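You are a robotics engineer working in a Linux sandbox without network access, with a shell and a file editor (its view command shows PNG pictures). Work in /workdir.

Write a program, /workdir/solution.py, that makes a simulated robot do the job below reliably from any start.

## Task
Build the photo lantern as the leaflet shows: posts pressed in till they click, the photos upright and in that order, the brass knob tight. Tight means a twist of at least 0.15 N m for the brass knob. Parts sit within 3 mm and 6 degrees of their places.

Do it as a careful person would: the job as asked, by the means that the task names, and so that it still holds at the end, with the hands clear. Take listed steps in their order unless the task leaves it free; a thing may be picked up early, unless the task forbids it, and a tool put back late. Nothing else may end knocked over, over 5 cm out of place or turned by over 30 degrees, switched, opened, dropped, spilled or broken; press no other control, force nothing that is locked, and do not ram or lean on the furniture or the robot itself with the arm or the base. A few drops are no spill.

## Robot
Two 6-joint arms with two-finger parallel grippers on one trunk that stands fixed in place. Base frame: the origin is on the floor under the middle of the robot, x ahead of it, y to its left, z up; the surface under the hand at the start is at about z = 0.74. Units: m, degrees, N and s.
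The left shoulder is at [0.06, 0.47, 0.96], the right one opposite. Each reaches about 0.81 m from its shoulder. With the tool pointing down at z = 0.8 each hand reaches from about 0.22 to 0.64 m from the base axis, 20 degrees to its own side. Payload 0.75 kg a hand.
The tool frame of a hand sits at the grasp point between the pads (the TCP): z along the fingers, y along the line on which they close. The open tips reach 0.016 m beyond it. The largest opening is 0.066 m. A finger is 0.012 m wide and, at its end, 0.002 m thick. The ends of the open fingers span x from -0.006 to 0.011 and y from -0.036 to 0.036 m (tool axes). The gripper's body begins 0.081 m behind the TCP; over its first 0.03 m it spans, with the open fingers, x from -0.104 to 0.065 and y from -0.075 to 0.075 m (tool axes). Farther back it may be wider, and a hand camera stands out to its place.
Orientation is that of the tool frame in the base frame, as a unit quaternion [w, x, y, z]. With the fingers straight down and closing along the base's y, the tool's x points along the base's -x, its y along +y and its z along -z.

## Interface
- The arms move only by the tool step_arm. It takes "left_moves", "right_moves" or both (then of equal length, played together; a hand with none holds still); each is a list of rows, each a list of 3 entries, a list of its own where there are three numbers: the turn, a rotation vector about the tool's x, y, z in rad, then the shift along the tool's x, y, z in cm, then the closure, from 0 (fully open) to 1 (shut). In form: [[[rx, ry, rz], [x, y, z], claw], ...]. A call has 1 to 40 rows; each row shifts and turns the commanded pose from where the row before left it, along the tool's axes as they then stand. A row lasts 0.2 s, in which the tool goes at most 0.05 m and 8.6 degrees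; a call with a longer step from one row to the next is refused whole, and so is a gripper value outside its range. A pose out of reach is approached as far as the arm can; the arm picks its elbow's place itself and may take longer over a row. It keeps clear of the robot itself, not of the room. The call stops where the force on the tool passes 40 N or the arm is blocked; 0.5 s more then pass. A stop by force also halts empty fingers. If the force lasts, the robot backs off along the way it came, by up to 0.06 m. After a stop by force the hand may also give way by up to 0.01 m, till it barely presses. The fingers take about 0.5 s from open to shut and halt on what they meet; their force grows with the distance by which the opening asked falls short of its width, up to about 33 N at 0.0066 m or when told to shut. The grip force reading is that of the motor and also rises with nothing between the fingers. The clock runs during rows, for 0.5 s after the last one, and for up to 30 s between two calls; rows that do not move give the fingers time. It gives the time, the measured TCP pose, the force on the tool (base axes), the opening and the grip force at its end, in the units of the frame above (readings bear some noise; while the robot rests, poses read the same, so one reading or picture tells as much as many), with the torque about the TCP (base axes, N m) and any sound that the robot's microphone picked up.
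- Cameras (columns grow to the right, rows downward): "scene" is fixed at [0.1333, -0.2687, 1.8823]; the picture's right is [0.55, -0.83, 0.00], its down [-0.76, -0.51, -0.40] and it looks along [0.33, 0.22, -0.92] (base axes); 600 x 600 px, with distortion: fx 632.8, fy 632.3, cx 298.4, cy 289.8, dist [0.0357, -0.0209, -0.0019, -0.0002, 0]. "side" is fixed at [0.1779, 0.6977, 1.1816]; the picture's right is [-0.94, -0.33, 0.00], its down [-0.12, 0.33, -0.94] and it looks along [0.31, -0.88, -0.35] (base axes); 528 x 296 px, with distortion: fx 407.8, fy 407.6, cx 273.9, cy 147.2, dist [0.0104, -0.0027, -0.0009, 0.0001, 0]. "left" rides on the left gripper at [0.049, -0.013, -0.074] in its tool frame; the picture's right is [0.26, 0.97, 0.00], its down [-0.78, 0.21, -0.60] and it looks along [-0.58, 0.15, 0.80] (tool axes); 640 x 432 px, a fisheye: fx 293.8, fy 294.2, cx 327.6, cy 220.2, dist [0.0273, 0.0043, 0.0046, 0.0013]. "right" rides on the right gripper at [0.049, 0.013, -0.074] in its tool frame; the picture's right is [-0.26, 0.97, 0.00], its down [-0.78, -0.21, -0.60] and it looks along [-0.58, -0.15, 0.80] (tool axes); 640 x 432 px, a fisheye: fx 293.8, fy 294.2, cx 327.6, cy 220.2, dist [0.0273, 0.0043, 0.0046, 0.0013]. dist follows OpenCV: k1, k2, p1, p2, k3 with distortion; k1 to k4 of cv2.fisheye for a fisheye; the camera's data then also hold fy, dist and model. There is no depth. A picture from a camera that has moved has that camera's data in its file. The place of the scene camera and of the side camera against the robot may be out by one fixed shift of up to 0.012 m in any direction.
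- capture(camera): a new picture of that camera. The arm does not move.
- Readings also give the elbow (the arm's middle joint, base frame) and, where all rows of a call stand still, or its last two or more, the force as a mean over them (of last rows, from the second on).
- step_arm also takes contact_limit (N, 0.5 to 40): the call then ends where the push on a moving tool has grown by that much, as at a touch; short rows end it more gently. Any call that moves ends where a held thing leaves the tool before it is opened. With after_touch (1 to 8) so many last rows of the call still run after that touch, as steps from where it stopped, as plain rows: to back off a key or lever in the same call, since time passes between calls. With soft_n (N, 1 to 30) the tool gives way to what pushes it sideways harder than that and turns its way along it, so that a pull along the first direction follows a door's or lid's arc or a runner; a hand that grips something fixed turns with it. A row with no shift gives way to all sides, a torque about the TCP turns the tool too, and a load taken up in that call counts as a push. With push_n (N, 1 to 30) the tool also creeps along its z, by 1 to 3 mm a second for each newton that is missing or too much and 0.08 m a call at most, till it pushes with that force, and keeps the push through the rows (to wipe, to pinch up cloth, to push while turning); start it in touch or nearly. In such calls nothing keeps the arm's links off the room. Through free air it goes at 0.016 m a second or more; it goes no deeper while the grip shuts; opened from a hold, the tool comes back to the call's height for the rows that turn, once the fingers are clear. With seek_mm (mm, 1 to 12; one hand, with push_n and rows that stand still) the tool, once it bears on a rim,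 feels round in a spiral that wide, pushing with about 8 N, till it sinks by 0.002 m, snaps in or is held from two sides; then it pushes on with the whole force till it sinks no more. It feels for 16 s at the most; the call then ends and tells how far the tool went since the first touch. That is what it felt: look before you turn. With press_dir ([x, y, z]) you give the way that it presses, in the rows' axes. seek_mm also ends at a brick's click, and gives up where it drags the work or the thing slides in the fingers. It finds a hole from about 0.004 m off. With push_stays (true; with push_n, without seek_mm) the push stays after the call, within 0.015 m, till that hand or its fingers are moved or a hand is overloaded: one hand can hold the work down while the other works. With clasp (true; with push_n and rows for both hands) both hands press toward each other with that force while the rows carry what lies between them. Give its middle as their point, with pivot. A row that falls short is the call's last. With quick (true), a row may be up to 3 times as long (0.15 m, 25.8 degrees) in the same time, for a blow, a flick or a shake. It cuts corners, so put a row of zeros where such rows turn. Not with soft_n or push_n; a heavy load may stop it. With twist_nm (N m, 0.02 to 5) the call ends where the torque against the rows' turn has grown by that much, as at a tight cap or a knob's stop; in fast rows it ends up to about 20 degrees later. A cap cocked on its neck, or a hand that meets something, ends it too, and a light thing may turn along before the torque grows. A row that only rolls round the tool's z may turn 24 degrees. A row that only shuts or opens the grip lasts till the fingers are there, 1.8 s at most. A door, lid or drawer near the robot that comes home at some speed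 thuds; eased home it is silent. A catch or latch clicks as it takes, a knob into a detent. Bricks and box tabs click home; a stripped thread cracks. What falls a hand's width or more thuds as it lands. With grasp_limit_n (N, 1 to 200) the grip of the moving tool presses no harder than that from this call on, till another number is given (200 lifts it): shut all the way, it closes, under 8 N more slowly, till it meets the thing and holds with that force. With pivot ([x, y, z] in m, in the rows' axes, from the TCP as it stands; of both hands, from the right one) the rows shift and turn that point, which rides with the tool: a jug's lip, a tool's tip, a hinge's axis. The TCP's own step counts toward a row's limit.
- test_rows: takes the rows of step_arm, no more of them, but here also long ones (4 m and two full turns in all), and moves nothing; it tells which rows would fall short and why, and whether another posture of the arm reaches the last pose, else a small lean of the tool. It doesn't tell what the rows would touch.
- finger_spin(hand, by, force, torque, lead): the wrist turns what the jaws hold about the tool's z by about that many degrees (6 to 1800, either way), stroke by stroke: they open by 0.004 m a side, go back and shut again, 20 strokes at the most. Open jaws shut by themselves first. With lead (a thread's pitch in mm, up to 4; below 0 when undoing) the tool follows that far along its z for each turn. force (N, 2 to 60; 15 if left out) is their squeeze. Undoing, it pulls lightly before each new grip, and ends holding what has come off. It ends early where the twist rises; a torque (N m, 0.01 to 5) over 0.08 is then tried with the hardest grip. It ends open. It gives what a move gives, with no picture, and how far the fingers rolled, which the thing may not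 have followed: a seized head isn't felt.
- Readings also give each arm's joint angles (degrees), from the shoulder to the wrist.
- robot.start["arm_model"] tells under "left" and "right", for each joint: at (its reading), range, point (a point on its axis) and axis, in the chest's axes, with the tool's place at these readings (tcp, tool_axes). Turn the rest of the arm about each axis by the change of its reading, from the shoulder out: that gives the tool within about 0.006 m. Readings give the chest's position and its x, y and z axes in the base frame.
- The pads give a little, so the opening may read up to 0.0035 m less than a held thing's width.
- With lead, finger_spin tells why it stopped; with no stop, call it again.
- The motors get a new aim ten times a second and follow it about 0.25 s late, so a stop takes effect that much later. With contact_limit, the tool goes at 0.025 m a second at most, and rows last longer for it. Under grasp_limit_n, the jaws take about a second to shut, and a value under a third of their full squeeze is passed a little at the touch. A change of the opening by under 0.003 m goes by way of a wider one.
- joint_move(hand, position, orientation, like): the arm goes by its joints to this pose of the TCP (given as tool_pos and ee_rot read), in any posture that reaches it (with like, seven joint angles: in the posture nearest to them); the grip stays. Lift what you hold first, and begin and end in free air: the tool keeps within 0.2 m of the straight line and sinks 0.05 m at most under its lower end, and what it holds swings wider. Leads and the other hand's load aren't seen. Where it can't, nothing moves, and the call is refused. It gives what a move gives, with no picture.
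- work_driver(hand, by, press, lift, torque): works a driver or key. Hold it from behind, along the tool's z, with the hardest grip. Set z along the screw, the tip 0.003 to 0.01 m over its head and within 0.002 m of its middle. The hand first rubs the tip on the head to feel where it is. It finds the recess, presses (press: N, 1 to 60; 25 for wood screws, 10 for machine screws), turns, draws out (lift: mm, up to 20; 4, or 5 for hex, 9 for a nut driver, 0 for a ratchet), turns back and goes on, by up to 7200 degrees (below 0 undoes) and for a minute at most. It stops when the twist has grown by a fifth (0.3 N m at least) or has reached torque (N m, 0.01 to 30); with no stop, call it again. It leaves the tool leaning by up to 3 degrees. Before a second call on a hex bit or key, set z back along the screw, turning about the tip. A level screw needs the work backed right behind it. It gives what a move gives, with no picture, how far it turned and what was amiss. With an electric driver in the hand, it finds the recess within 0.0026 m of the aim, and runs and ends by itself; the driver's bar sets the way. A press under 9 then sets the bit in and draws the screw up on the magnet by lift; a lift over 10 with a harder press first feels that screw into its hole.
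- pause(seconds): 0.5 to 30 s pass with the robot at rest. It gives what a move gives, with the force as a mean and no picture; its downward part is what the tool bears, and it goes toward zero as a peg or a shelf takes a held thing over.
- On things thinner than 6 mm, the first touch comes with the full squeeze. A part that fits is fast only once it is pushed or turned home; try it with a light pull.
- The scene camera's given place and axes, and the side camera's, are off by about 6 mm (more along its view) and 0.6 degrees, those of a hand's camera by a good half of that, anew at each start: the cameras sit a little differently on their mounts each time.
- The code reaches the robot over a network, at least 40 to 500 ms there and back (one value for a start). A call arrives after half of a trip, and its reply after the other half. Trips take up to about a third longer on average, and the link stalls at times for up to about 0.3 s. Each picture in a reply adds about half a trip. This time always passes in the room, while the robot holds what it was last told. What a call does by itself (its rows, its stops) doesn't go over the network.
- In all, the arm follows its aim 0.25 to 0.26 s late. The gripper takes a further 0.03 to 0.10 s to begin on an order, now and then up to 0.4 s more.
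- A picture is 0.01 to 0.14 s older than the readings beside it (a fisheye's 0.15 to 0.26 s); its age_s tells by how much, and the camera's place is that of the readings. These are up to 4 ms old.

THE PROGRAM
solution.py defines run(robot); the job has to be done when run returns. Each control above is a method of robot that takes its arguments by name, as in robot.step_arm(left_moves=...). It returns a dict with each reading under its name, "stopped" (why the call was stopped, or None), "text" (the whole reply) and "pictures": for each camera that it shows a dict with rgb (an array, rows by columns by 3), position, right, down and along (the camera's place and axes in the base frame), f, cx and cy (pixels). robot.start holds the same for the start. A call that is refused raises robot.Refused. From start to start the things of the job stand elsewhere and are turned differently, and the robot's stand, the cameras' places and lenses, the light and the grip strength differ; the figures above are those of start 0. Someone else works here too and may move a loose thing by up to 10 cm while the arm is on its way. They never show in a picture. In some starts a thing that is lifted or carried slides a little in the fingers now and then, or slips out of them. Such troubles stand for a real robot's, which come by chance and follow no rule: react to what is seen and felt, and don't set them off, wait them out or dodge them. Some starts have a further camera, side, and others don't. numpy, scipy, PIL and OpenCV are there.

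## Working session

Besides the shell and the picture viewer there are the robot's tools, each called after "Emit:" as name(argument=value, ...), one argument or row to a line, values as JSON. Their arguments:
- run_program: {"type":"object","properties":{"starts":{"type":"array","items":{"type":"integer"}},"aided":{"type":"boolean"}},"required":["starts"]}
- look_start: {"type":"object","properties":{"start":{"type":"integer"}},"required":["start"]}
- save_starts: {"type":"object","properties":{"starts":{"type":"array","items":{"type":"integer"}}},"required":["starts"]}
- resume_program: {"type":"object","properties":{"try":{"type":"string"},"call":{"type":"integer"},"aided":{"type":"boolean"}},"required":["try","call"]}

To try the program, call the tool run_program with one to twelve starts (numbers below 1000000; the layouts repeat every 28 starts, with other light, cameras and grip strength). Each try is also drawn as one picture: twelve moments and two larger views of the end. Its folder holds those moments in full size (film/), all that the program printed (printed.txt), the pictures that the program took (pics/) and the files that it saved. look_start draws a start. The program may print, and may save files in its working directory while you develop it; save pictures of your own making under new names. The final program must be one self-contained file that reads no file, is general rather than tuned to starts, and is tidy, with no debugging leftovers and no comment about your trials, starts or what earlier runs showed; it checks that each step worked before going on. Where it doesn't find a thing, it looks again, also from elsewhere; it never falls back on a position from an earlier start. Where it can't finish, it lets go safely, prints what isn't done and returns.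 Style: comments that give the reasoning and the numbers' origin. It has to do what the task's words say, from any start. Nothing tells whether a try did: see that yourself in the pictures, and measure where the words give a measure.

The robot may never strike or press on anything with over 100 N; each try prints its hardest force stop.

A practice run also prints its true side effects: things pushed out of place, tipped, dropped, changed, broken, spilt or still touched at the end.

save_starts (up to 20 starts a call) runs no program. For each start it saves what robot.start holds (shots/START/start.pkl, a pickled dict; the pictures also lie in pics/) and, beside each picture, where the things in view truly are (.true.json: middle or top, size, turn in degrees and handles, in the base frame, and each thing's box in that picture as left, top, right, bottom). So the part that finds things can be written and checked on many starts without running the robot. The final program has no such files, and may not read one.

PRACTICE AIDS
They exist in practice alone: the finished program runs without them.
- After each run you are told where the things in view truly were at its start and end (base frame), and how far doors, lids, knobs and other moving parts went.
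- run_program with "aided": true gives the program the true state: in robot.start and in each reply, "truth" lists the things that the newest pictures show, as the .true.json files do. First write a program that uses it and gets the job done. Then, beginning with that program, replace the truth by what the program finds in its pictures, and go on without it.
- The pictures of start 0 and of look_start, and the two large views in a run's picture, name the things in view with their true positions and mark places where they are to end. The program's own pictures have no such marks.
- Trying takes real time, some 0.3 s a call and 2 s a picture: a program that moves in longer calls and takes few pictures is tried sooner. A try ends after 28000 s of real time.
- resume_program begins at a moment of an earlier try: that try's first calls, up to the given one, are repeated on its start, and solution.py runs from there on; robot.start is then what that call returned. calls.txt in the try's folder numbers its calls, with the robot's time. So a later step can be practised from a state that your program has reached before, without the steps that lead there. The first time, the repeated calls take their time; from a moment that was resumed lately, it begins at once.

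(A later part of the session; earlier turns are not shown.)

Emit:
run_program(
  starts=[43,45,101,106,112,116,119,130],
  aided=true,
)

```text
start 43: the program ran to its end; ended at 104 s after 50 calls; force stops 0; side effects: none; picture: runs/034_start43/film.png
truly, at the start (base frame, m): weighted lantern base middle [0.461, -0.047, 0.764], turned 2.0 degrees; flameless votive middle [0.489, 0.261, 0.782], turned -95.0 degrees; spring photo middle [0.442, 0.265, 0.799], turned -90.0 degrees; summer photo middle [0.557, 0.39, 0.799], turned -90.0 degrees; autumn photo middle [0.442, 0.39, 0.799], turned -90.0 degrees; winter photo middle [0.557, 0.265, 0.799], turned -90.0 degrees; roof deck middle [0.336, 0.386, 0.78], turned -135.0 degrees; pitched roof middle [0.343, -0.184, 0.766], turned -170.0 degrees; roof cowl middle [0.277, 0.159, 0.755], turned 88.0 degrees; grooved post middle [0.555, -0.01, 0.812], turned -90.0 degrees; grooved post middle [0.555, -0.07, 0.812], turned -90.0 degrees; grooved post middle [0.555, -0.13, 0.812], turned -90.0 degrees; grooved post middle [0.555, -0.19, 0.812], turned -90.0 degrees; brass knob middle [0.312, 0.06, 0.759], turned -177.0 degrees; yellow baby t-shirt middle [0.504, -0.778, 0.765], its own corners (two of the hem, then the upper outer ends) [[0.459, -0.757, 0.746], [0.491, -0.761, 0.747], [0.442, -0.748, 0.748], [0.534, -0.832, 0.746]], the middle of its top edge [0.511, -0.709, 0.747], 28% lying open; linen basket middle [0.495, -0.77, 0.757], turned -90.0 degrees
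truly, at the end (base frame, m): weighted lantern base middle [0.461, -0.047, 0.764], turned 2.0 degrees; flameless votive middle [0.489, 0.261, 0.782], turned -95.0 degrees; spring photo middle [0.442, 0.265, 0.799], turned -90.0 degrees; summer photo middle [0.557, 0.39, 0.799], turned -90.0 degrees; autumn photo middle [0.442, 0.39, 0.799], turned -90.0 degrees; winter photo middle [0.557, 0.265, 0.799], turned -90.0 degrees; roof deck middle [0.336, 0.386, 0.78], turned -135.0 degrees; pitched roof middle [0.343, -0.184, 0.766], turned -170.0 degrees; roof cowl middle [0.277, 0.159, 0.755], turned 88.0 degrees; grooved post middle [0.555, -0.01, 0.812], turned -90.0 degrees; grooved post middle [0.555, -0.07, 0.812], turned -90.0 degrees; grooved post middle [0.555, -0.13, 0.812], turned -90.0 degrees; grooved post middle [0.555, -0.19, 0.812], turned -90.0 degrees; brass knob middle [0.312, 0.06, 0.759], turned -177.0 degrees; yellow baby t-shirt middle [0.504, -0.778, 0.765], its own corners (two of the hem, then the upper outer ends) [[0.459, -0.757, 0.746], [0.491, -0.761, 0.747], [0.442, -0.748, 0.748], [0.534, -0.832, 0.746]], the middle of its top edge [0.511, -0.709, 0.747], 28% lying open; linen basket middle [0.495, -0.77, 0.757], turned -90.0 degrees
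bring the base within reach: can't multiply sequence by non-int of type 'numpy.bool'
bring the base within reach: can't multiply sequence by non-int of type 'numpy.bool'
bring the base within reach: can't multiply sequence by non-int of type 'numpy.bool'
bring the base within reach: can't multiply sequence by non-int of type 'numpy.bool'
bring the base within reach: can't multiply sequence by non-int of type 'numpy.bool'
bring the base within reach: can't multiply sequence by non-int of type 'numpy.bool'
bring the base within reach: can't multiply sequence by non-int of type 'numpy.bool'
bring the base within reach: can't multiply sequence by non-int of type 'numpy.bool'
bring the base within reach: can't multiply sequence by non-int of type 'numpy.bool'
bring the base within reach: can't multiply sequence by non-int of type 'numpy.bool'
Not done: bring the base within reach, fit the post, fit the post, fit the post, fit the post, fit the votive, fit the green photo, fit the blue photo, fit the orange photo, fit the white photo, fit the deck, fit the roof, fit the cowl, fit the knob, tighten the knob
real 189 cpu 27 MB 344

start 45: the program ran to its end; ended at 273 s after 120 calls; force stops 0; side effects: none; picture: runs/034_start45/film.png
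truly, at the start (base frame, m): weighted lantern base middle [0.547, -0.027, 0.764], turned 77.0 degrees; flameless votive middle [0.418, -0.118, 0.782], turned 167.0 degrees; spring photo middle [0.492, 0.115, 0.799], turned -90.0 degrees; summer photo middle [0.607, 0.24, 0.799], turned -90.0 degrees; autumn photo middle [0.492, 0.24, 0.799], turned -90.0 degrees; winter photo middle [0.607, 0.115, 0.799], turned -90.0 degrees; roof deck middle [0.363, 0.219, 0.78], turned 97.0 degrees; pitched roof middle [0.346, -0.287, 0.766], turned -176.0 degrees; roof cowl middle [0.483, -0.401, 0.751], turned 126.0 degrees; grooved post middle [0.605, -0.16, 0.812], turned -90.0 degrees; grooved post middle [0.605, -0.22, 0.812], turned -90.0 degrees; grooved post middle [0.605, -0.28, 0.812], turned -90.0 degrees; grooved post middle [0.605, -0.34, 0.812], turned -90.0 degrees; brass knob middle [0.339, -0.091, 0.759], turned -43.0 degrees; lantern project board middle [0.47, -0.035, 0.751], turned -90.0 degrees
truly, at the end (base frame, m): weighted lantern base middle [0.363, 0.019, 0.764], turned 75.0 degrees; flameless votive middle [0.418, -0.118, 0.782], turned 167.0 degrees; spring photo middle [0.492, 0.115, 0.799], turned -90.0 degrees; summer photo middle [0.607, 0.24, 0.799], turned -90.0 degrees; autumn photo middle [0.492, 0.24, 0.799], turned -90.0 degrees; winter photo middle [0.607, 0.115, 0.799], turned -90.0 degrees; roof deck middle [0.363, 0.219, 0.78], turned 97.0 degrees; pitched roof middle [0.346, -0.287, 0.766], turned -176.0 degrees; roof cowl middle [0.483, -0.401, 0.751], turned 126.0 degrees; grooved post middle [0.514, -0.045, 0.811], turned -52.0 degrees; grooved post middle [0.605, -0.22, 0.812], turned -90.0 degrees; grooved post middle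 [0.605, -0.28, 0.812], turned -90.0 degrees; grooved post middle [0.605, -0.34, 0.812], turned -90.0 degrees; brass knob middle [0.601, 0.389, 0.75], turned 17.0 degrees; yellow baby t-shirt middle [0.553, -0.928, 0.765], its own corners (two of the hem, then the upper outer ends) [[0.509, -0.907, 0.746], [0.541, -0.911, 0.747], [0.491, -0.898, 0.748], [0.584, -0.982, 0.746]], the middle of its top edge [0.561, -0.859, 0.747], 28% lying open; linen basket middle [0.545, -0.92, 0.757], turned -90.0 degrees
fit the post: dropped
fit the post: can't multiply sequence by non-int of type 'numpy.bool'
fit the post: can't multiply sequence by non-int of type 'numpy.bool'
fit the post: can't multiply sequence by non-int of type 'numpy.bool'
fit the post: can't multiply sequence by non-int of type 'numpy.bool'
fit the post: can't multiply sequence by non-int of type 'numpy.bool'
fit the post: can't multiply sequence by non-int of type 'numpy.bool'
fit the post: can't multiply sequence by non-int of type 'numpy.bool'
fit the post: can't multiply sequence by non-int of type 'numpy.bool'
fit the post: can't multiply sequence by non-int of type 'numpy.bool'
Not done: fit the post, fit the post, fit the post, fit the post, fit the votive, fit the green photo, fit the blue photo, fit the orange photo, fit the white photo, fit the deck, fit the roof, fit the cowl, fit the knob, tighten the knob
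real 469 cpu 80 MB 368

start 101: the program ran to its end; ended at 316 s after 144 calls; force stops 0; side effects: none; picture: runs/034_start101/film.png
truly, at the start (base frame, m): weighted lantern base middle [0.547, -0.027, 0.764], turned 77.0 degrees; flameless votive middle [0.418, -0.118, 0.782], turned 167.0 degrees; spring photo middle [0.492, 0.115, 0.799], turned -90.0 degrees; summer photo middle [0.607, 0.24, 0.799], turned -90.0 degrees; autumn photo middle [0.492, 0.24, 0.799], turned -90.0 degrees; winter photo middle [0.607, 0.115, 0.799], turned -90.0 degrees; roof deck middle [0.363, 0.219, 0.78], turned 97.0 degrees; pitched roof middle [0.346, -0.287, 0.766], turned -176.0 degrees; roof cowl middle [0.483, -0.401, 0.751], turned 126.0 degrees; grooved post middle [0.605, -0.16, 0.812], turned -90.0 degrees; grooved post middle [0.605, -0.22, 0.812], turned -90.0 degrees; grooved post middle [0.605, -0.28, 0.812], turned -90.0 degrees; grooved post middle [0.605, -0.34, 0.812], turned -90.0 degrees; brass knob middle [0.339, -0.091, 0.759], turned -43.0 degrees; yellow baby t-shirt middle [0.553, -0.928, 0.765], its own corners (two of the hem, then the upper outer ends) [[0.509, -0.907, 0.746], [0.541, -0.911, 0.747], [0.491, -0.898, 0.748], [0.584, -0.982, 0.746]], the middle of its top edge [0.561, -0.859, 0.747], 28% lying open; linen basket middle [0.545, -0.92, 0.757], turned -90.0 degrees
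truly, at the end (base frame, m): weighted lantern base middle [0.364, -0.025, 0.764], turned 75.0 degrees; flameless votive middle [0.344, -0.135, 0.782], turned 167.0 degrees; spring photo middle [0.492, 0.115, 0.799], turned -90.0 degrees; summer photo middle [0.607, 0.24, 0.799], turned -90.0 degrees; autumn photo middle [0.492, 0.24, 0.799], turned -90.0 degrees; winter photo middle [0.607, 0.115, 0.799], turned -90.0 degrees; roof deck middle [0.363, 0.219, 0.78], turned 97.0 degrees; pitched roof middle [0.346, -0.287, 0.766], turned -176.0 degrees; roof cowl middle [0.483, -0.401, 0.751], turned 126.0 degrees; grooved post middle [0.5, 0.049, 0.759], turned -81.0 degrees; grooved post middle [0.605, -0.22, 0.812], turned -90.0 degrees; grooved post middle [0.605, -0.28, 0.812], turned -90.0 degrees; grooved post middle [0.605, -0.34, 0.812], turned -90.0 degrees; brass knob middle [0.496, -0.234, 0.759], turned -43.0 degrees; yellow baby t-shirt middle [0.553, -0.928, 0.765], its own corners (two of the hem, then the upper outer ends) [[0.509, -0.907, 0.746], [0.541, -0.911, 0.747], [0.491, -0.898, 0.748], [0.584, -0.982, 0.746]], the middle of its top edge [0.561, -0.859, 0.747], 28% lying open; linen basket middle [0.545, -0.92, 0.757], turned -90.0 degrees
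fit the post: dropped
fit the post: can't multiply sequence by non-int of type 'numpy.bool'
fit the post: can't multiply sequence by non-int of type 'numpy.bool'
fit the post: can't multiply sequence by non-int of type 'numpy.bool'
fit the post: can't multiply sequence by non-int of type 'numpy.bool'
fit the post: can't multiply sequence by non-int of type 'numpy.bool'
fit the post: can't multiply sequence by non-int of type 'numpy.bool'
fit the post: can't multiply sequence by non-int of type 'numpy.bool'
fit the post: can't multiply sequence by non-int of type 'numpy.bool'
fit the post: can't multiply sequence by non-int of type 'numpy.bool'
Not done: fit the post, fit the post, fit the post, fit the post, fit the votive, fit the green photo, fit the blue photo, fit the orange photo, fit the white photo, fit the deck, fit the roof, fit the cowl, fit the knob, tighten the knob
real 579 cpu 87 MB 364

start 106: the program ran to its end; ended at 285 s after 116 calls; force stops 0; side effects: none; picture: runs/034_start106/film.png
truly, at the start (base frame, m): weighted lantern base middle [0.56, -0.042, 0.764], turned -52.0 degrees; flameless votive middle [0.539, 0.156, 0.782], turned -104.0 degrees; spring photo middle [0.492, 0.115, 0.799], turned -90.0 degrees; summer photo middle [0.607, 0.24, 0.799], turned -90.0 degrees; autumn photo middle [0.492, 0.24, 0.799], turned -90.0 degrees; winter photo middle [0.607, 0.115, 0.799], turned -90.0 degrees; roof deck middle [0.399, 0.253, 0.78], turned -103.0 degrees; pitched roof middle [0.335, -0.111, 0.766], turned -91.0 degrees; roof cowl middle [0.638, -0.434, 0.746], turned 65.0 degrees; grooved post middle [0.605, -0.16, 0.812], turned -90.0 degrees; grooved post middle [0.605, -0.22, 0.812], turned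 -90.0 degrees; grooved post middle [0.605, -0.28, 0.812], turned -90.0 degrees; grooved post middle [0.605, -0.34, 0.812], turned -90.0 degrees; brass knob middle [0.442, -0.193, 0.759], turned 79.0 degrees; yellow baby t-shirt middle [0.554, -0.928, 0.765], its own corners (two of the hem, then the upper outer ends) [[0.509, -0.907, 0.746], [0.541, -0.911, 0.747], [0.492, -0.898, 0.748], [0.584, -0.982, 0.746]], the middle of its top edge [0.561, -0.859, 0.747], 28% lying open; linen basket middle [0.545, -0.92, 0.757], turned -90.0 degrees
truly, at the end (base frame, m): weighted lantern base middle [0.349, 0.068, 0.764], turned -80.0 degrees; flameless votive middle [0.539, 0.156, 0.782], turned -104.0 degrees; spring photo middle [0.492, 0.115, 0.799], turned -90.0 degrees; summer photo middle [0.607, 0.241, 0.799], turned -90.0 degrees; autumn photo middle [0.492, 0.24, 0.799], turned -90.0 degrees; winter photo middle [0.607, 0.116, 0.799], turned -90.0 degrees; roof deck middle [0.399, 0.253, 0.78], turned -103.0 degrees; pitched roof middle [0.394, -0.46, 0.757], turned 180.0 degrees; roof cowl middle [0.638, -0.434, 0.746], turned 65.0 degrees; grooved post middle [0.504, 0.003, 0.811], turned -85.0 degrees; grooved post middle [0.605, -0.219, 0.812], turned -90.0 degrees; grooved post middle [0.605, -0.279, 0.812], turned -90.0 degrees; grooved post middle [0.605, -0.339, 0.812], turned -90.0 degrees; brass knob middle [0.442, -0.193, 0.759], turned 79.0 degrees; yellow baby t-shirt middle [0.554, -0.928, 0.765], its own corners (two of the hem, then the upper outer ends) [[0.509, -0.907, 0.746], [0.541, -0.911, 0.747], [0.492, -0.898, 0.748], [0.584, -0.982, 0.746]], the middle of its top edge [0.561, -0.859, 0.747], 28% lying open; linen basket middle [0.545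, -0.92, 0.757], turned -90.0 degrees
fit the post: dropped
fit the post: can't multiply sequence by non-int of type 'numpy.bool'
fit the post: can't multiply sequence by non-int of type 'numpy.bool'
fit the post: can't multiply sequence by non-int of type 'numpy.bool'
fit the post: can't multiply sequence by non-int of type 'numpy.bool'
fit the post: can't multiply sequence by non-int of type 'numpy.bool'
fit the post: can't multiply sequence by non-int of type 'numpy.bool'
fit the post: can't multiply sequence by non-int of type 'numpy.bool'
fit the post: can't multiply sequence by non-int of type 'numpy.bool'
fit the post: can't multiply sequence by non-int of type 'numpy.bool'
Not done: fit the post, fit the post, fit the post, fit the post, fit the votive, fit the green photo, fit the blue photo, fit the orange photo, fit the white photo, fit the deck, fit the roof, fit the cowl, fit the knob, tighten the knob
real 539 cpu 73 MB 356

start 112: the program ran to its end; ended at 238 s after 94 calls; force stops 0; side effects: none; picture: runs/034_start112/film.png
truly, at the start (base frame, m): weighted lantern base middle [0.547, -0.025, 0.764], turned -47.0 degrees; flameless votive middle [0.59, -0.426, 0.773], turned -114.0 degrees; spring photo middle [0.492, 0.115, 0.799], turned -90.0 degrees; summer photo middle [0.607, 0.24, 0.799], turned -90.0 degrees; autumn photo middle [0.492, 0.24, 0.799], turned -90.0 degrees; winter photo middle [0.607, 0.115, 0.799], turned -90.0 degrees; roof deck middle [0.366, 0.113, 0.78], turned 75.0 degrees; pitched roof middle [0.37, -0.245, 0.766], turned -90.0 degrees; roof cowl middle [0.412, -0.377, 0.755], turned -135.0 degrees; grooved post middle [0.605, -0.16, 0.812], turned -90.0 degrees; grooved post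 middle [0.605, -0.22, 0.812], turned -90.0 degrees; grooved post middle [0.605, -0.28, 0.812], turned -90.0 degrees; grooved post middle [0.605, -0.34, 0.812], turned -90.0 degrees; brass knob middle [0.39, -0.153, 0.759], turned 114.0 degrees; lantern project board middle [0.47, -0.035, 0.751], turned -90.0 degrees; yellow baby t-shirt middle [0.554, -0.928, 0.765], its own corners (two of the hem, then the upper outer ends) [[0.509, -0.907, 0.746], [0.541, -0.911, 0.747], [0.492, -0.898, 0.748], [0.584, -0.982, 0.746]], the middle of its top edge [0.561, -0.859, 0.747], 28% lying open
truly, at the end (base frame, m): weighted lantern base middle [0.361, -0.032, 0.764], turned -14.0 degrees; flameless votive middle [0.59, -0.426, 0.773], turned -114.0 degrees; spring photo middle [0.492, 0.115, 0.799], turned -90.0 degrees; summer photo middle [0.607, 0.24, 0.799], turned -90.0 degrees; autumn photo middle [0.492, 0.24, 0.799], turned -90.0 degrees; winter photo middle [0.607, 0.115, 0.799], turned -90.0 degrees; roof deck middle [0.366, 0.113, 0.78], turned 75.0 degrees; pitched roof middle [0.37, -0.245, 0.766], turned -90.0 degrees; roof cowl middle [0.412, -0.377, 0.755], turned -135.0 degrees; grooved post middle [0.481, -0.014, 0.771], turned 168.0 degrees; grooved post middle [0.605, -0.22, 0.812], turned -90.0 degrees; grooved post middle [0.605, -0.28, 0.812], turned -90.0 degrees; grooved post middle [0.605, -0.34, 0.812], turned -90.0 degrees; brass knob middle [0.39, -0.153, 0.759], turned 114.0 degrees; yellow baby t-shirt middle [0.554, -0.928, 0.765], its own corners (two of the hem, then the upper outer ends) [[0.509, -0.907, 0.746], [0.541, -0.911, 0.747], [0.492, -0.898, 0.748], [0.584, -0.982, 0.746]], the middle of its top edge [0.561, -0.859, 0.747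], 28% lying open; linen basket middle [0.545, -0.92, 0.757], turned -90.0 degrees
bring the base within reach: the base isn't where it was
fit the post: dropped
fit the post: can't multiply sequence by non-int of type 'numpy.bool'
fit the post: can't multiply sequence by non-int of type 'numpy.bool'
fit the post: can't multiply sequence by non-int of type 'numpy.bool'
fit the post: can't multiply sequence by non-int of type 'numpy.bool'
fit the post: can't multiply sequence by non-int of type 'numpy.bool'
fit the post: can't multiply sequence by non-int of type 'numpy.bool'
fit the post: can't multiply sequence by non-int of type 'numpy.bool'
fit the post: can't multiply sequence by non-int of type 'numpy.bool'
fit the post: can't multiply sequence by non-int of type 'numpy.bool'
Not done: fit the post, fit the post, fit the post, fit the post, fit the votive, fit the green photo, fit the blue photo, fit the orange photo, fit the white photo, fit the deck, fit the roof, fit the cowl, fit the knob, tighten the knob
real 452 cpu 85 MB 371

start 116: the program ran to its end; ended at 215 s after 97 calls; force stops 0; side effects: none; picture: runs/034_start116/film.png
truly, at the start (base frame, m): weighted lantern base middle [0.38, -0.016, 0.764], turned 157.0 degrees; flameless votive middle [0.55, -0.131, 0.782], turned -4.0 degrees; spring photo middle [0.485, 0.163, 0.799], turned -89.0 degrees; summer photo middle [0.598, 0.289, 0.799], turned -89.0 degrees; autumn photo middle [0.483, 0.288, 0.799], turned -89.0 degrees; winter photo middle [0.6, 0.164, 0.799], turned -89.0 degrees; roof deck middle [0.343, 0.175, 0.78], turned -7.0 degrees; pitched roof middle [0.368, -0.199, 0.766], turned -89.0 degrees; roof cowl middle [0.587, -0.016, 0.755], turned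 -175.0 degrees; grooved post middle [0.602, -0.111, 0.812], turned -89.0 degrees; grooved post middle [0.603, -0.17, 0.812], turned -89.0 degrees; grooved post middle [0.604, -0.23, 0.812], turned -89.0 degrees; grooved post middle [0.605, -0.29, 0.812], turned -89.0 degrees; brass knob middle [0.359, -0.304, 0.759], turned 119.0 degrees; lantern project board middle [0.465, 0.012, 0.751], turned -89.0 degrees
truly, at the end (base frame, m): weighted lantern base middle [0.363, -0.019, 0.764], turned 166.0 degrees; flameless votive middle [0.55, -0.131, 0.782], turned -4.0 degrees; spring photo middle [0.485, 0.163, 0.799], turned -89.0 degrees; summer photo middle [0.598, 0.29, 0.799], turned -89.0 degrees; autumn photo middle [0.483, 0.288, 0.799], turned -89.0 degrees; winter photo middle [0.6, 0.165, 0.799], turned -89.0 degrees; roof deck middle [0.343, 0.175, 0.78], turned -7.0 degrees; pitched roof middle [0.368, -0.199, 0.766], turned -89.0 degrees; roof cowl middle [0.587, -0.016, 0.755], turned -175.0 degrees; grooved post middle [0.45, -0.002, 0.811], turned -26.0 degrees; grooved post middle [0.603, -0.17, 0.812], turned -89.0 degrees; grooved post middle [0.604, -0.23, 0.812], turned -89.0 degrees; grooved post middle [0.605, -0.29, 0.812], turned -89.0 degrees; brass knob middle [0.359, -0.304, 0.759], turned 119.0 degrees; yellow baby t-shirt middle [0.554, -0.878, 0.765], its own corners (two of the hem, then the upper outer ends) [[0.509, -0.857, 0.746], [0.541, -0.861, 0.747], [0.492, -0.848, 0.748], [0.584, -0.932, 0.746]], the middle of its top edge [0.561, -0.809, 0.747], 28% lying open; linen basket middle [0.545, -0.87, 0.757], turned -90.0 degrees
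fit the post: dropped
fit the post: can't multiply sequence by non-int of type 'numpy.bool'
fit the post: can't multiply sequence by non-int of type 'numpy.bool'
fit the post: can't multiply sequence by non-int of type 'numpy.bool'
fit the post: can't multiply sequence by non-int of type 'numpy.bool'
fit the post: can't multiply sequence by non-int of type 'numpy.bool'
fit the post: can't multiply sequence by non-int of type 'numpy.bool'
fit the post: can't multiply sequence by non-int of type 'numpy.bool'
fit the post: can't multiply sequence by non-int of type 'numpy.bool'
fit the post: can't multiply sequence by non-int of type 'numpy.bool'
Not done: fit the post, fit the post, fit the post, fit the post, fit the votive, fit the green photo, fit the blue photo, fit the orange photo, fit the white photo, fit the deck, fit the roof, fit the cowl, fit the knob, tighten the knob
real 404 cpu 62 MB 352

start 119: the program ran to its end; ended at 233 s after 91 calls; force stops 0; side effects: none; picture: runs/034_start119/film.png
truly, at the start (base frame, m): weighted lantern base middle [0.41, 0.006, 0.764], turned -175.0 degrees; flameless votive middle [0.362, -0.152, 0.782], turned -175.0 degrees; spring photo middle [0.442, 0.165, 0.799], turned -90.0 degrees; summer photo middle [0.557, 0.29, 0.799], turned -90.0 degrees; autumn photo middle [0.442, 0.29, 0.799], turned -90.0 degrees; winter photo middle [0.557, 0.165, 0.799], turned -90.0 degrees; roof deck middle [0.339, 0.253, 0.78], turned -151.0 degrees; pitched roof middle [0.349, -0.313, 0.766], turned -112.0 degrees; roof cowl middle [0.279, -0.188, 0.755], turned -28.0 degrees; grooved post middle [0.555, -0.11, 0.812], turned -90.0 degrees; grooved post middle [0.555, -0.17, 0.812], turned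 -90.0 degrees; grooved post middle [0.555, -0.23, 0.812], turned -90.0 degrees; grooved post middle [0.555, -0.29, 0.812], turned -90.0 degrees; brass knob middle [0.51, -0.38, 0.75], turned -132.0 degrees; lantern project board middle [0.42, 0.015, 0.751], turned -90.0 degrees
truly, at the end (base frame, m): weighted lantern base middle [0.312, 0.0, 0.764], turned 166.0 degrees; flameless votive middle [0.362, -0.152, 0.782], turned -175.0 degrees; spring photo middle [0.442, 0.165, 0.799], turned -90.0 degrees; summer photo middle [0.557, 0.29, 0.799], turned -90.0 degrees; autumn photo middle [0.442, 0.29, 0.799], turned -90.0 degrees; winter photo middle [0.557, 0.165, 0.799], turned -90.0 degrees; roof deck middle [0.339, 0.253, 0.78], turned -151.0 degrees; pitched roof middle [0.349, -0.313, 0.766], turned -112.0 degrees; roof cowl middle [0.279, -0.188, 0.755], turned -29.0 degrees; grooved post middle [0.467, -0.073, 0.759], turned -108.0 degrees; grooved post middle [0.555, -0.17, 0.812], turned -90.0 degrees; grooved post middle [0.555, -0.23, 0.812], turned -90.0 degrees; grooved post middle [0.555, -0.29, 0.812], turned -90.0 degrees; brass knob middle [0.51, -0.38, 0.75], turned -132.0 degrees; yellow baby t-shirt middle [0.503, -0.878, 0.765], its own corners (two of the hem, then the upper outer ends) [[0.459, -0.857, 0.746], [0.491, -0.861, 0.747], [0.441, -0.848, 0.748], [0.534, -0.932, 0.746]], the middle of its top edge [0.511, -0.809, 0.747], 28% lying open; linen basket middle [0.495, -0.87, 0.757], turned -90.0 degrees
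fit the post: dropped
fit the post: can't multiply sequence by non-int of type 'numpy.bool'
fit the post: can't multiply sequence by non-int of type 'numpy.bool'
fit the post: can't multiply sequence by non-int of type 'numpy.bool'
fit the post: can't multiply sequence by non-int of type 'numpy.bool'
fit the post: can't multiply sequence by non-int of type 'numpy.bool'
fit the post: can't multiply sequence by non-int of type 'numpy.bool'
fit the post: can't multiply sequence by non-int of type 'numpy.bool'
fit the post: can't multiply sequence by non-int of type 'numpy.bool'
fit the post: can't multiply sequence by non-int of type 'numpy.bool'
Not done: fit the post, fit the post, fit the post, fit the post, fit the votive, fit the green photo, fit the blue photo, fit the orange photo, fit the white photo, fit the deck, fit the roof, fit the cowl, fit the knob, tighten the knob
real 403 cpu 73 MB 354

start 130: the program ran to its end; ended at 195 s after 87 calls; force stops 0; side effects: none; picture: runs/034_start130/film.png
truly, at the start (base frame, m): weighted lantern base middle [0.407, -0.028, 0.764], turned 137.0 degrees; flameless votive middle [0.624, 0.021, 0.782], turned 150.0 degrees; spring photo middle [0.492, 0.115, 0.799], turned -90.0 degrees; summer photo middle [0.607, 0.24, 0.799], turned -90.0 degrees; autumn photo middle [0.492, 0.24, 0.799], turned -90.0 degrees; winter photo middle [0.607, 0.115, 0.799], turned -90.0 degrees; roof deck middle [0.359, 0.133, 0.78], turned 88.0 degrees; pitched roof middle [0.359, -0.293, 0.766], turned 92.0 degrees; roof cowl middle [0.712, -0.364, 0.746], turned -52.0 degrees; grooved post middle [0.605, -0.16, 0.812], turned -90.0 degrees; grooved post middle [0.605, -0.22, 0.812], turned -90.0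 degrees; grooved post middle [0.605, -0.28, 0.812], turned -90.0 degrees; grooved post middle [0.605, -0.34, 0.812], turned -90.0 degrees; brass knob middle [0.476, -0.359, 0.759], turned 38.0 degrees; lantern project board middle [0.47, -0.035, 0.751], turned -90.0 degrees
truly, at the end (base frame, m): weighted lantern base middle [0.366, -0.029, 0.764], turned 167.0 degrees; flameless votive middle [0.624, 0.021, 0.782], turned 150.0 degrees; spring photo middle [0.492, 0.115, 0.799], turned -90.0 degrees; summer photo middle [0.607, 0.24, 0.799], turned -90.0 degrees; autumn photo middle [0.492, 0.24, 0.799], turned -90.0 degrees; winter photo middle [0.607, 0.115, 0.799], turned -90.0 degrees; roof deck middle [0.359, 0.133, 0.78], turned 88.0 degrees; pitched roof middle [0.359, -0.293, 0.766], turned 92.0 degrees; roof cowl middle [0.712, -0.364, 0.746], turned -52.0 degrees; grooved post middle [0.444, -0.044, 0.759], turned -100.0 degrees; grooved post middle [0.605, -0.22, 0.812], turned -90.0 degrees; grooved post middle [0.605, -0.28, 0.812], turned -90.0 degrees; grooved post middle [0.605, -0.34, 0.812], turned -90.0 degrees; brass knob middle [0.476, -0.359, 0.759], turned 38.0 degrees; yellow baby t-shirt middle [0.553, -0.928, 0.765], its own corners (two of the hem, then the upper outer ends) [[0.509, -0.907, 0.746], [0.541, -0.911, 0.747], [0.491, -0.898, 0.748], [0.584, -0.982, 0.746]], the middle of its top edge [0.561, -0.859, 0.747], 28% lying open; linen basket middle [0.545, -0.92, 0.757], turned -90.0 degrees
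fit the post: dropped
fit the post: can't multiply sequence by non-int of type 'numpy.bool'
fit the post: can't multiply sequence by non-int of type 'numpy.bool'
fit the post: can't multiply sequence by non-int of type 'numpy.bool'
fit the post: can't multiply sequence by non-int of type 'numpy.bool'
fit the post: can't multiply sequence by non-int of type 'numpy.bool'
fit the post: can't multiply sequence by non-int of type 'numpy.bool'
fit the post: can't multiply sequence by non-int of type 'numpy.bool'
fit the post: can't multiply sequence by non-int of type 'numpy.bool'
fit the post: can't multiply sequence by non-int of type 'numpy.bool'
Not done: fit the post, fit the post, fit the post, fit the post, fit the votive, fit the green photo, fit the blue photo, fit the orange photo, fit the white photo, fit the deck, fit the roof, fit the cowl, fit the knob, tighten the knob
real 362 cpu 61 MB 357
```

```bash
cd /workdir; cat src/60_bench.py
```

```text
# ---------------------------------------------------------------------------
# The bench: where everything is, and free ways between things
# ---------------------------------------------------------------------------

ROOM = 25 * MM      # kept free round a travelling hand; the soft arm strays about half as far
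LIFT = 28 * MM      # twice the depth of the rack and the stands
SURE = 0.07         # a find scores this much more than it takes to keep a part in sight
DOUBTFUL = 0.18     # a score that chance seldom reaches
PARK = 0.32, 0.70, 1.03, 0  # beside the shoulder, out of the scene camera's sight of the board
# Places from which a hand overlooks the table, and its heading. y counts toward the arm's own side.
LOOKOUTS = (0.30, 0.40, 1.03, 0), (0.42, 0.33, 1.03, -90 * DEG), (0.28, 0.12, 1.05, 0), (0.46, 0.30, 1.05, 0)


class Bench(Kit):
    def __init__(self, robot):
        super().__init__()
        self.robot = robot
        self.arms = self.right, self.left = Arm(robot, "right"), Arm(robot, "left")
        self.trunk = Thing("trunk", trunk_shape(), pose((self.left.shoulder + self.right.shoulder) / 2))
        self.scene = camera_pose(robot.start["pictures"]["scene"])
        for arm in self.arms:
            arm.find_camera(robot.start["pictures"][arm.side])

    def other(self, arm):
        return self.left if arm is self.right else self.right

    def resting(self):
        return [part for part in self.parts if part not in (self.left.load, self.right.load)]

    def placed(self):
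        """The things whose places are known."""
        return [self.board, *(part for part in self.resting() if not (part.carrier or part).lost)]

    def group(self, part):
        return [part, *(other for other in self.parts if other.carrier is part)]

    # -- Seeing

    def look(self, arm, wanted=None, again=True):
        """Takes a picture with this hand, and brings the hand's pose and the parts' up to date.

        A part that should show but doesn't is marked as lost. For the wanted one, that is trouble.
        """
        view, cov = arm.snap()
        other, things = self.other(arm), self.placed()
        blinds = other.body(3 * MM) + [part for part in self.parts if part not in (*things, arm.load)]
        if arm.load:
            self.check_grip(view, arm, things)
            view.riders.append(arm.load.at(arm.grip, 2 * MM))
        if arm.unsure() > 2.5 * MM:
            view.find_self(things, cov, blinds)
        priors = {part: (part.pose, part.cov + part.stir) for part in things[1:] if not part.carrier}
        fit = view.fit(things, {view: (arm.tool, cov), **priors}, blinds, (8, 4, 3))
        note_fit(fit)
        if max(fit.share(), fit.share(self.board) - 0.05) < SEEN and fit.count() > ENOUGH:
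            for part, (at, _) in priors.items():
                part.pose = at
            arm.forget()
            if again:
                return self.look(arm, wanted, False)
            raise Trouble(f"the {arm.side} hand's picture doesn't show what it should")
        arm.learn(view.anchor, fit.cov[view])
        for part, (at, _) in priors.items():
            group, found, missing = self.group(part), fit, False
            if fit.count(*group) > ENOUGH and (part is wanted or fit.share(*group) < 0.4):
                others = [thing for thing in things if thing not in group] + blinds
                found = view.track(group, part.stir, loosely(part.pose), others)
                missing = found.share() < part.faint
                note_fit(found, part)
            if missing:
                part.pose, part.lost = at, part is wanted or not (part.trusted or arm.load or other.load)
            elif fit.count(*group) > 8:
                part.cov = found.cov[part]
        if other.load:
            self.check_grip(view, other, things + other.body(1.2 * MM))
        if wanted and wanted.lost:
            wanted.mirages += [wanted.middle] if wanted.trusted else []
            raise Trouble(f"the {wanted.name} isn't where it was")
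        if wanted and wanted.fallen and (seen := way_up(view, wanted, wanted.pose)) is not wanted.pose:
            wanted.pose = seen
            raise Trouble(f"the {wanted.name} lies the other way up")
        return view

    @staticmethod
    def check_grip(view, arm, things):
        """Finds the held part in the fingers. It can slide along their pads, and swing between them."""
        load, axes = arm.load, arm.tool[:3, :3]
        swing = np.r_[np.cross(axes[:, 1], load.pose[:3, 3] - carry(arm.tool, TIP)), axes[:, 1]]
        slips = np.c_[both(axes)[:, [0, 2]] * 3 * MM, swing * 4 * DEG]
        found = view.track([load], spread(0.3, 0.15), slips @ slips.T + spread(0.5, 0.5), things)
        note_fit(found, load)
        if found.share() > load.faint:
            load.cov, arm.grip = found.cov[load], inverse(arm.tool) @ load.pose
        load.pose = arm.tool @ arm.grip

    def close_up(self, thing, arms, nearest=0.2, axis=None, slant=0):
        """A look at the thing from where one of these hands sees it largest, if there is such a place.

        With an axis, the line of sight is to make about that angle (degrees) with it.
        """
        def awkward(arm, tool):
            sight = carry(tool, arm.mount[:3, 3]) - thing.middle
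            return 0 if axis is None else ((np.arccos(abs(sight @ axis) / norm(sight)) / DEG - slant) / 10) ** 2

        places = []
        for arm, heading, pitch, far in itertools.product(arms, range(0, 360, 20), (-25, 0, 20, 40, 60), (1, 1.3, 1.7)):
            # The camera sees best past the fingers about 22 degrees off their line.
            in_sight = arm.mount[:3, 3] + turn(-22 * DEG * Y) @ Z * nearest * far
            tool = pose(thing.middle - 10 * MM * Z, tipped(heading, -pitch) @ DOWN) @ pose(-in_sight)
            if (strain := arm.strain(tool)) < MARGINAL:
                places.append((strain + 2 + awkward(arm, tool), arm, tool))
        best = np.inf, None, None
        for cost, arm, tool in [(awkward(arm, arm.tool), arm, arm.tool) for arm in arms] + best_first(places)[::-1]:
            if cost < best[0]:
                blinds = [other for other in self.placed() if other is not thing] + self.other(arm).body()
                pixels = arm.imagined_view(tool).marks([thing], blinds, 2).pixels
                area = cv2.contourArea(cv2.convexHull(pixels.astype(np.float32))) if len(pixels) else 0
                cost += (2800 * thing.radius) ** 2 / (area + 1)  # about 3 for a full view from close by
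                if cost < best[0] and self.room(arm, tool, OPEN, enough=2 * ROOM, q=arm.solve(tool)[0]) > 1.6 * ROOM:
                    best = cost, arm, tool
        cost, arm, tool = best
        note("   close up", round(cost, 1), arm and (arm.side, (tool[:3, 3] / MM).round(), round(awkward(arm, tool), 1)))
        if cost < 4 * MARGINAL:
            if tool is not arm.tool:
                self.travel(arm, tool, OPEN)
            return self.look(arm, thing if thing in self.placed() else None)

    def scene_view(self):
        for arm in self.arms:
            self.park(arm)
        return View(self.robot.capture(camera="scene")["pictures"]["scene"], self.scene)

    def views(self, scene):
        """One view of the table after another: the scene camera's, then the hands' from several places."""
        yield scene or self.scene_view()
        for place, arm in itertools.product(LOOKOUTS, self.arms):
            if not arm.load:
                if place not in LOOKOUTS[:2]:
                    self.park(self.other(arm))
                self.park(arm, place)
                with contextlib.suppress(Trouble):
                    yield self.look(arm)

    def find(self, view, part, likely):
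        others = [self.leaflet, *self.placed()[1:]]
        if len(self.group(part)) > 1:
            return find_lantern(view, self.group(part), [self.board, *others])
        finds = find_part(view, part, self.board, others, [likely] + [self.landing(part), part.source] * part.fallen)
        # Base and deck are both walnut squares. Each meets about 0.45 of the other's edges, and 0.65 of its own.
        twin = {self.base: self.deck, self.deck: self.base}.get(part)
        rivals = find_part(view, twin, self.board, others) if twin and twin.lost else []
        for i, (score, thing) in enumerate(finds):
            taken = part.mirages + [rival.middle for its_score, rival in rivals if its_score > score]
            if any(norm(thing.middle - at) < 35 * MM for at in taken):
                finds[i], thing.odds = (score / 2, thing), thing.odds / 2
        return best_first(finds)

    def examine(self, part, thing):
        """Sees how a fallen part lies near that stand-in: from above, then aslant. Returns a score and a stand-in."""
        views, finds, score = [], [], 0.0
        for slant in (0, 40):
            part.pose = thing.pose  # so that the hand keeps clear of it
            if view := self.close_up(thing, self.arms, 0.16, thing.pose[:3, 2] if slant else Z, slant):
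                views.append(view)
                finds = best_first(finds + self.find(view, part, thing.pose))
                finds = best_first([(agreement(views, thing, self.placed()), thing) for _, thing in finds[:40]])
                score, thing = finds[0]
                note("   close", part.name, (thing.middle / MM).round(), {round(tilt_of(t.pose) / DEG, -1) % 180: round(float(s), 2) for s, t in finds[::-1] if s > .8 * score})
                thing.pose = way_up(view, part, thing.pose)
                if score < DOUBTFUL:
                    break
        return score, thing

    def sightings(self, view, part, may_have_fallen, visited):
        """Scores and stand-ins for the part in this view. For a fallen part, a hand goes to see each new place."""
        finds = self.find(view, part, part.pose)
        part.fallen |= may_have_fallen and finds[0][0] < part.faint + SURE
        if not part.fallen or part is self.base:
            yield finds[0]
            return
        most = len(visited) + 3
        for score, thing in finds:
            if score > DOUBTFUL and len(visited) < most and all(norm(thing.middle - at) > 40 * MM for at in visited):
                visited.append(thing.middle)
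                last, score = part.pose, 0.0
                with contextlib.suppress(Trouble):
                    score, thing = self.examine(part, thing)
                part.pose = last
                yield score, thing

    def search(self, scene=None, least=1):
        """Looks for all lost parts, in as many views as it takes. Returns the views."""
        found = {part: (0.0, None) for part in (self.base, *self.posts, *self.photos, *self.strewn) if part.lost}

        def accept(part, needed):
            score, thing = found[part]
            if part.lost and score > needed:
                part.trusted = norm(thing.middle - part.middle) < 5 * MM
                part.pose, part.lost = thing.pose, False
                part.cov = loosely(part.pose) / 4 + part.stir
            return not part.lost

        views, visited = [], collections.defaultdict(list)
        for view in self.views(scene):
            views.append(view)
            for part in [part for part in found if part.lost]:
                for find in self.sightings(view, part, len(views) >= least, visited[part]):
                    note("   found", part.name, round(find[0], 2), (find[1].middle / MM).round(), round(tilt_of(find[1].pose) / DEG))
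                    found[part] = best_first([found[part], find])[0]
                    if accept(part, part.faint + SURE):
                        break
            if not any(part.lost for part in found) and len(views) >= least:
                break
        for part in found:  # such a find is tested from close by before the hand closes
            accept(part, DOUBTFUL)
        return views

    def landing(self, part):
        """Where the part comes to rest if it is let go over its seat. The knob stays on top of the thread."""
        return shifted(self.base.pose @ part.seat, part.entry * Z * (part is self.knob))

    def survey(self):
        """Finds the board, which sets the frame for everything else, and then the parts."""
        stands = [pose(np.array(place) * MM) for place in RACK_PLACES]
        stands += [pose(np.array(place) * MM, turn(-3 * DEG * Y)) for place in STAND_PLACES]  # photos lean a little
        standing = self.posts + self.photos
        for part, at in zip(standing, stands):
            part.carrier, part.own, part.lost = self.board, at, False
        view = self.scene_view()
        blinds = self.left.body(10 * MM) + self.right.body(10 * MM)
        if find_board(view, self.board, standing, blinds) < 0.25:
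            self.board.pose = np.eye(4)
            raise Trouble("the project board isn't in sight")
        self.scene = view.anchor
        find_leaflet(view, self.leaflet, self.board, standing + blinds)
        for part in standing:
            part.carrier, part.own, part.source = None, part.pose, part.pose
            part.cov = spread((0.4, 0.4, 0.2), 1) if part in self.posts else spread((0.5, 1, 0.2), (0.2, 1, 0.5))
        # Two views from each hand, with the wrist rolled between them, also show how the arms err.
        name_photos(self.search(view, least=5), self.photos, self.board, self.parts)

    # -- Moving

    def room(self, arm, tool, width, without=(), enough=ROOM, q=None):
        """The least distance from the hand at this pose, or from what it holds, to anything else.

        With the joint angles q, the forearm, the other arm and the board's top count too.
        """
        movers = arm.hand(tool, width) + ([arm.load.at(tool @ arm.grip)] if arm.load not in (None, *without) else [])
        obstacles = [thing for thing in (self.board, self.leaflet, self.trunk, *self.resting()) if thing not in without]
        least = enough
        if q is not None:
            other = self.other(arm)
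            movers.append(arm.links(q)[1])
            obstacles += other.body() + ([other.load] if other.load else [])
            least = min(least, *(carry(m.pose, m.shape.skin)[:, 2].min() - BOARD_Z for m in movers))
        for mover, obstacle in itertools.product(movers, obstacles):
            least = mover.distance(obstacle, least) if least > 0 else least
        return least

    def height(self, thing):
        """Of the thing's lowest point over the board or the table."""
        skin = carry(thing.pose, thing.shape.skin)
        return (skin[:, 2] - np.where(norm(beyond_board(self.board, skin)) < 3 * MM, BOARD_Z, TABLE_Z)).min()

    def travel(self, arm, tool, width=None):
        """Takes the hand to a pose, as high over the table as it must."""
        wide = arm.width if width is None else max(arm.width, width)
        ends = [arm.tool, tool]
        rooms = [self.room(arm, end, wide, q=arm.solve(end)[0]) for end in ends]
        best = -np.inf, None
        for rise, back in ((None, 0), (0, 0), (0.04, 0), (0.08, 0), (0.04, 0.08), (0.13, 0), (0.08, 0.16),
                           (0.13, 0.08), (0.2, 0.05), (0.27, 0.1)):
            stations = [arm.q]
            for end in ends if rise is not None else ():
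                inward = (arm.shoulder - end[:3, 3]) * (1, 1, 0)
                lift = max(ends[0][2, 3], ends[1][2, 3]) + rise - end[2, 3]
                over = shifted(end, lift * Z + back * inward / norm(inward))
                stations.append(np.clip(arm.solve(over)[0], LOWEST, HIGHEST))
            path = self.through(arm, stations + [arm.solve(tool)[0]])
            spare = 0.0
            for q in path:
                at = arm.tool_at(q)
                wanted = min(ROOM, *(r - 2 * MM + 0.15 * norm(at[:3, 3] - end[:3, 3]) for r, end in zip(rooms, ends)))
                spare = min(spare, self.room(arm, at, wide, enough=max(wanted, MM), q=q) - wanted)
                if spare < best[0]:
                    break
            if spare > best[0]:
                best = spare, path
            if spare >= 0:
                break
        note("   travel", arm.side, rise, back, round(best[0], 4), len(best[1]), np.round(rooms, 3))
        if best[0] < -ROOM / 2:
            raise Trouble("no free way")
        if width is not None:
            arm.claw = 1 - width / OPEN
        arm.play(best[1], rest=1, pace=48 * MM)

    @staticmethod
    def through(arm, stations):
        """Rows' joint angles through the stations: 30 mm or 7 degrees a row."""
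        fine = np.concatenate([np.linspace(a, b, 8) for a, b in zip(stations, stations[1:])])
        tools = [arm.chain(q)[2] for q in fine]
        steps = np.array([gap(a, b) for a, b in zip(tools[1:], tools)])
        way = np.cumsum(np.r_[0, np.maximum(norm(steps[:, :3]) / 0.03, norm(steps[:, 3:]) / (7 * DEG))])
        return np.array([np.interp(eased(way[-1]) * way[-1], way, joint) for joint in fine.T]).T

    def park(self, arm, place=PARK):
        aside = upright(*place * np.tile((1, np.sign(arm.shoulder[1])), 2)) @ pose(axes=DOWN)
        if norm(gap(aside, arm.tool)) > 0.15:
            self.travel(arm, aside)
```

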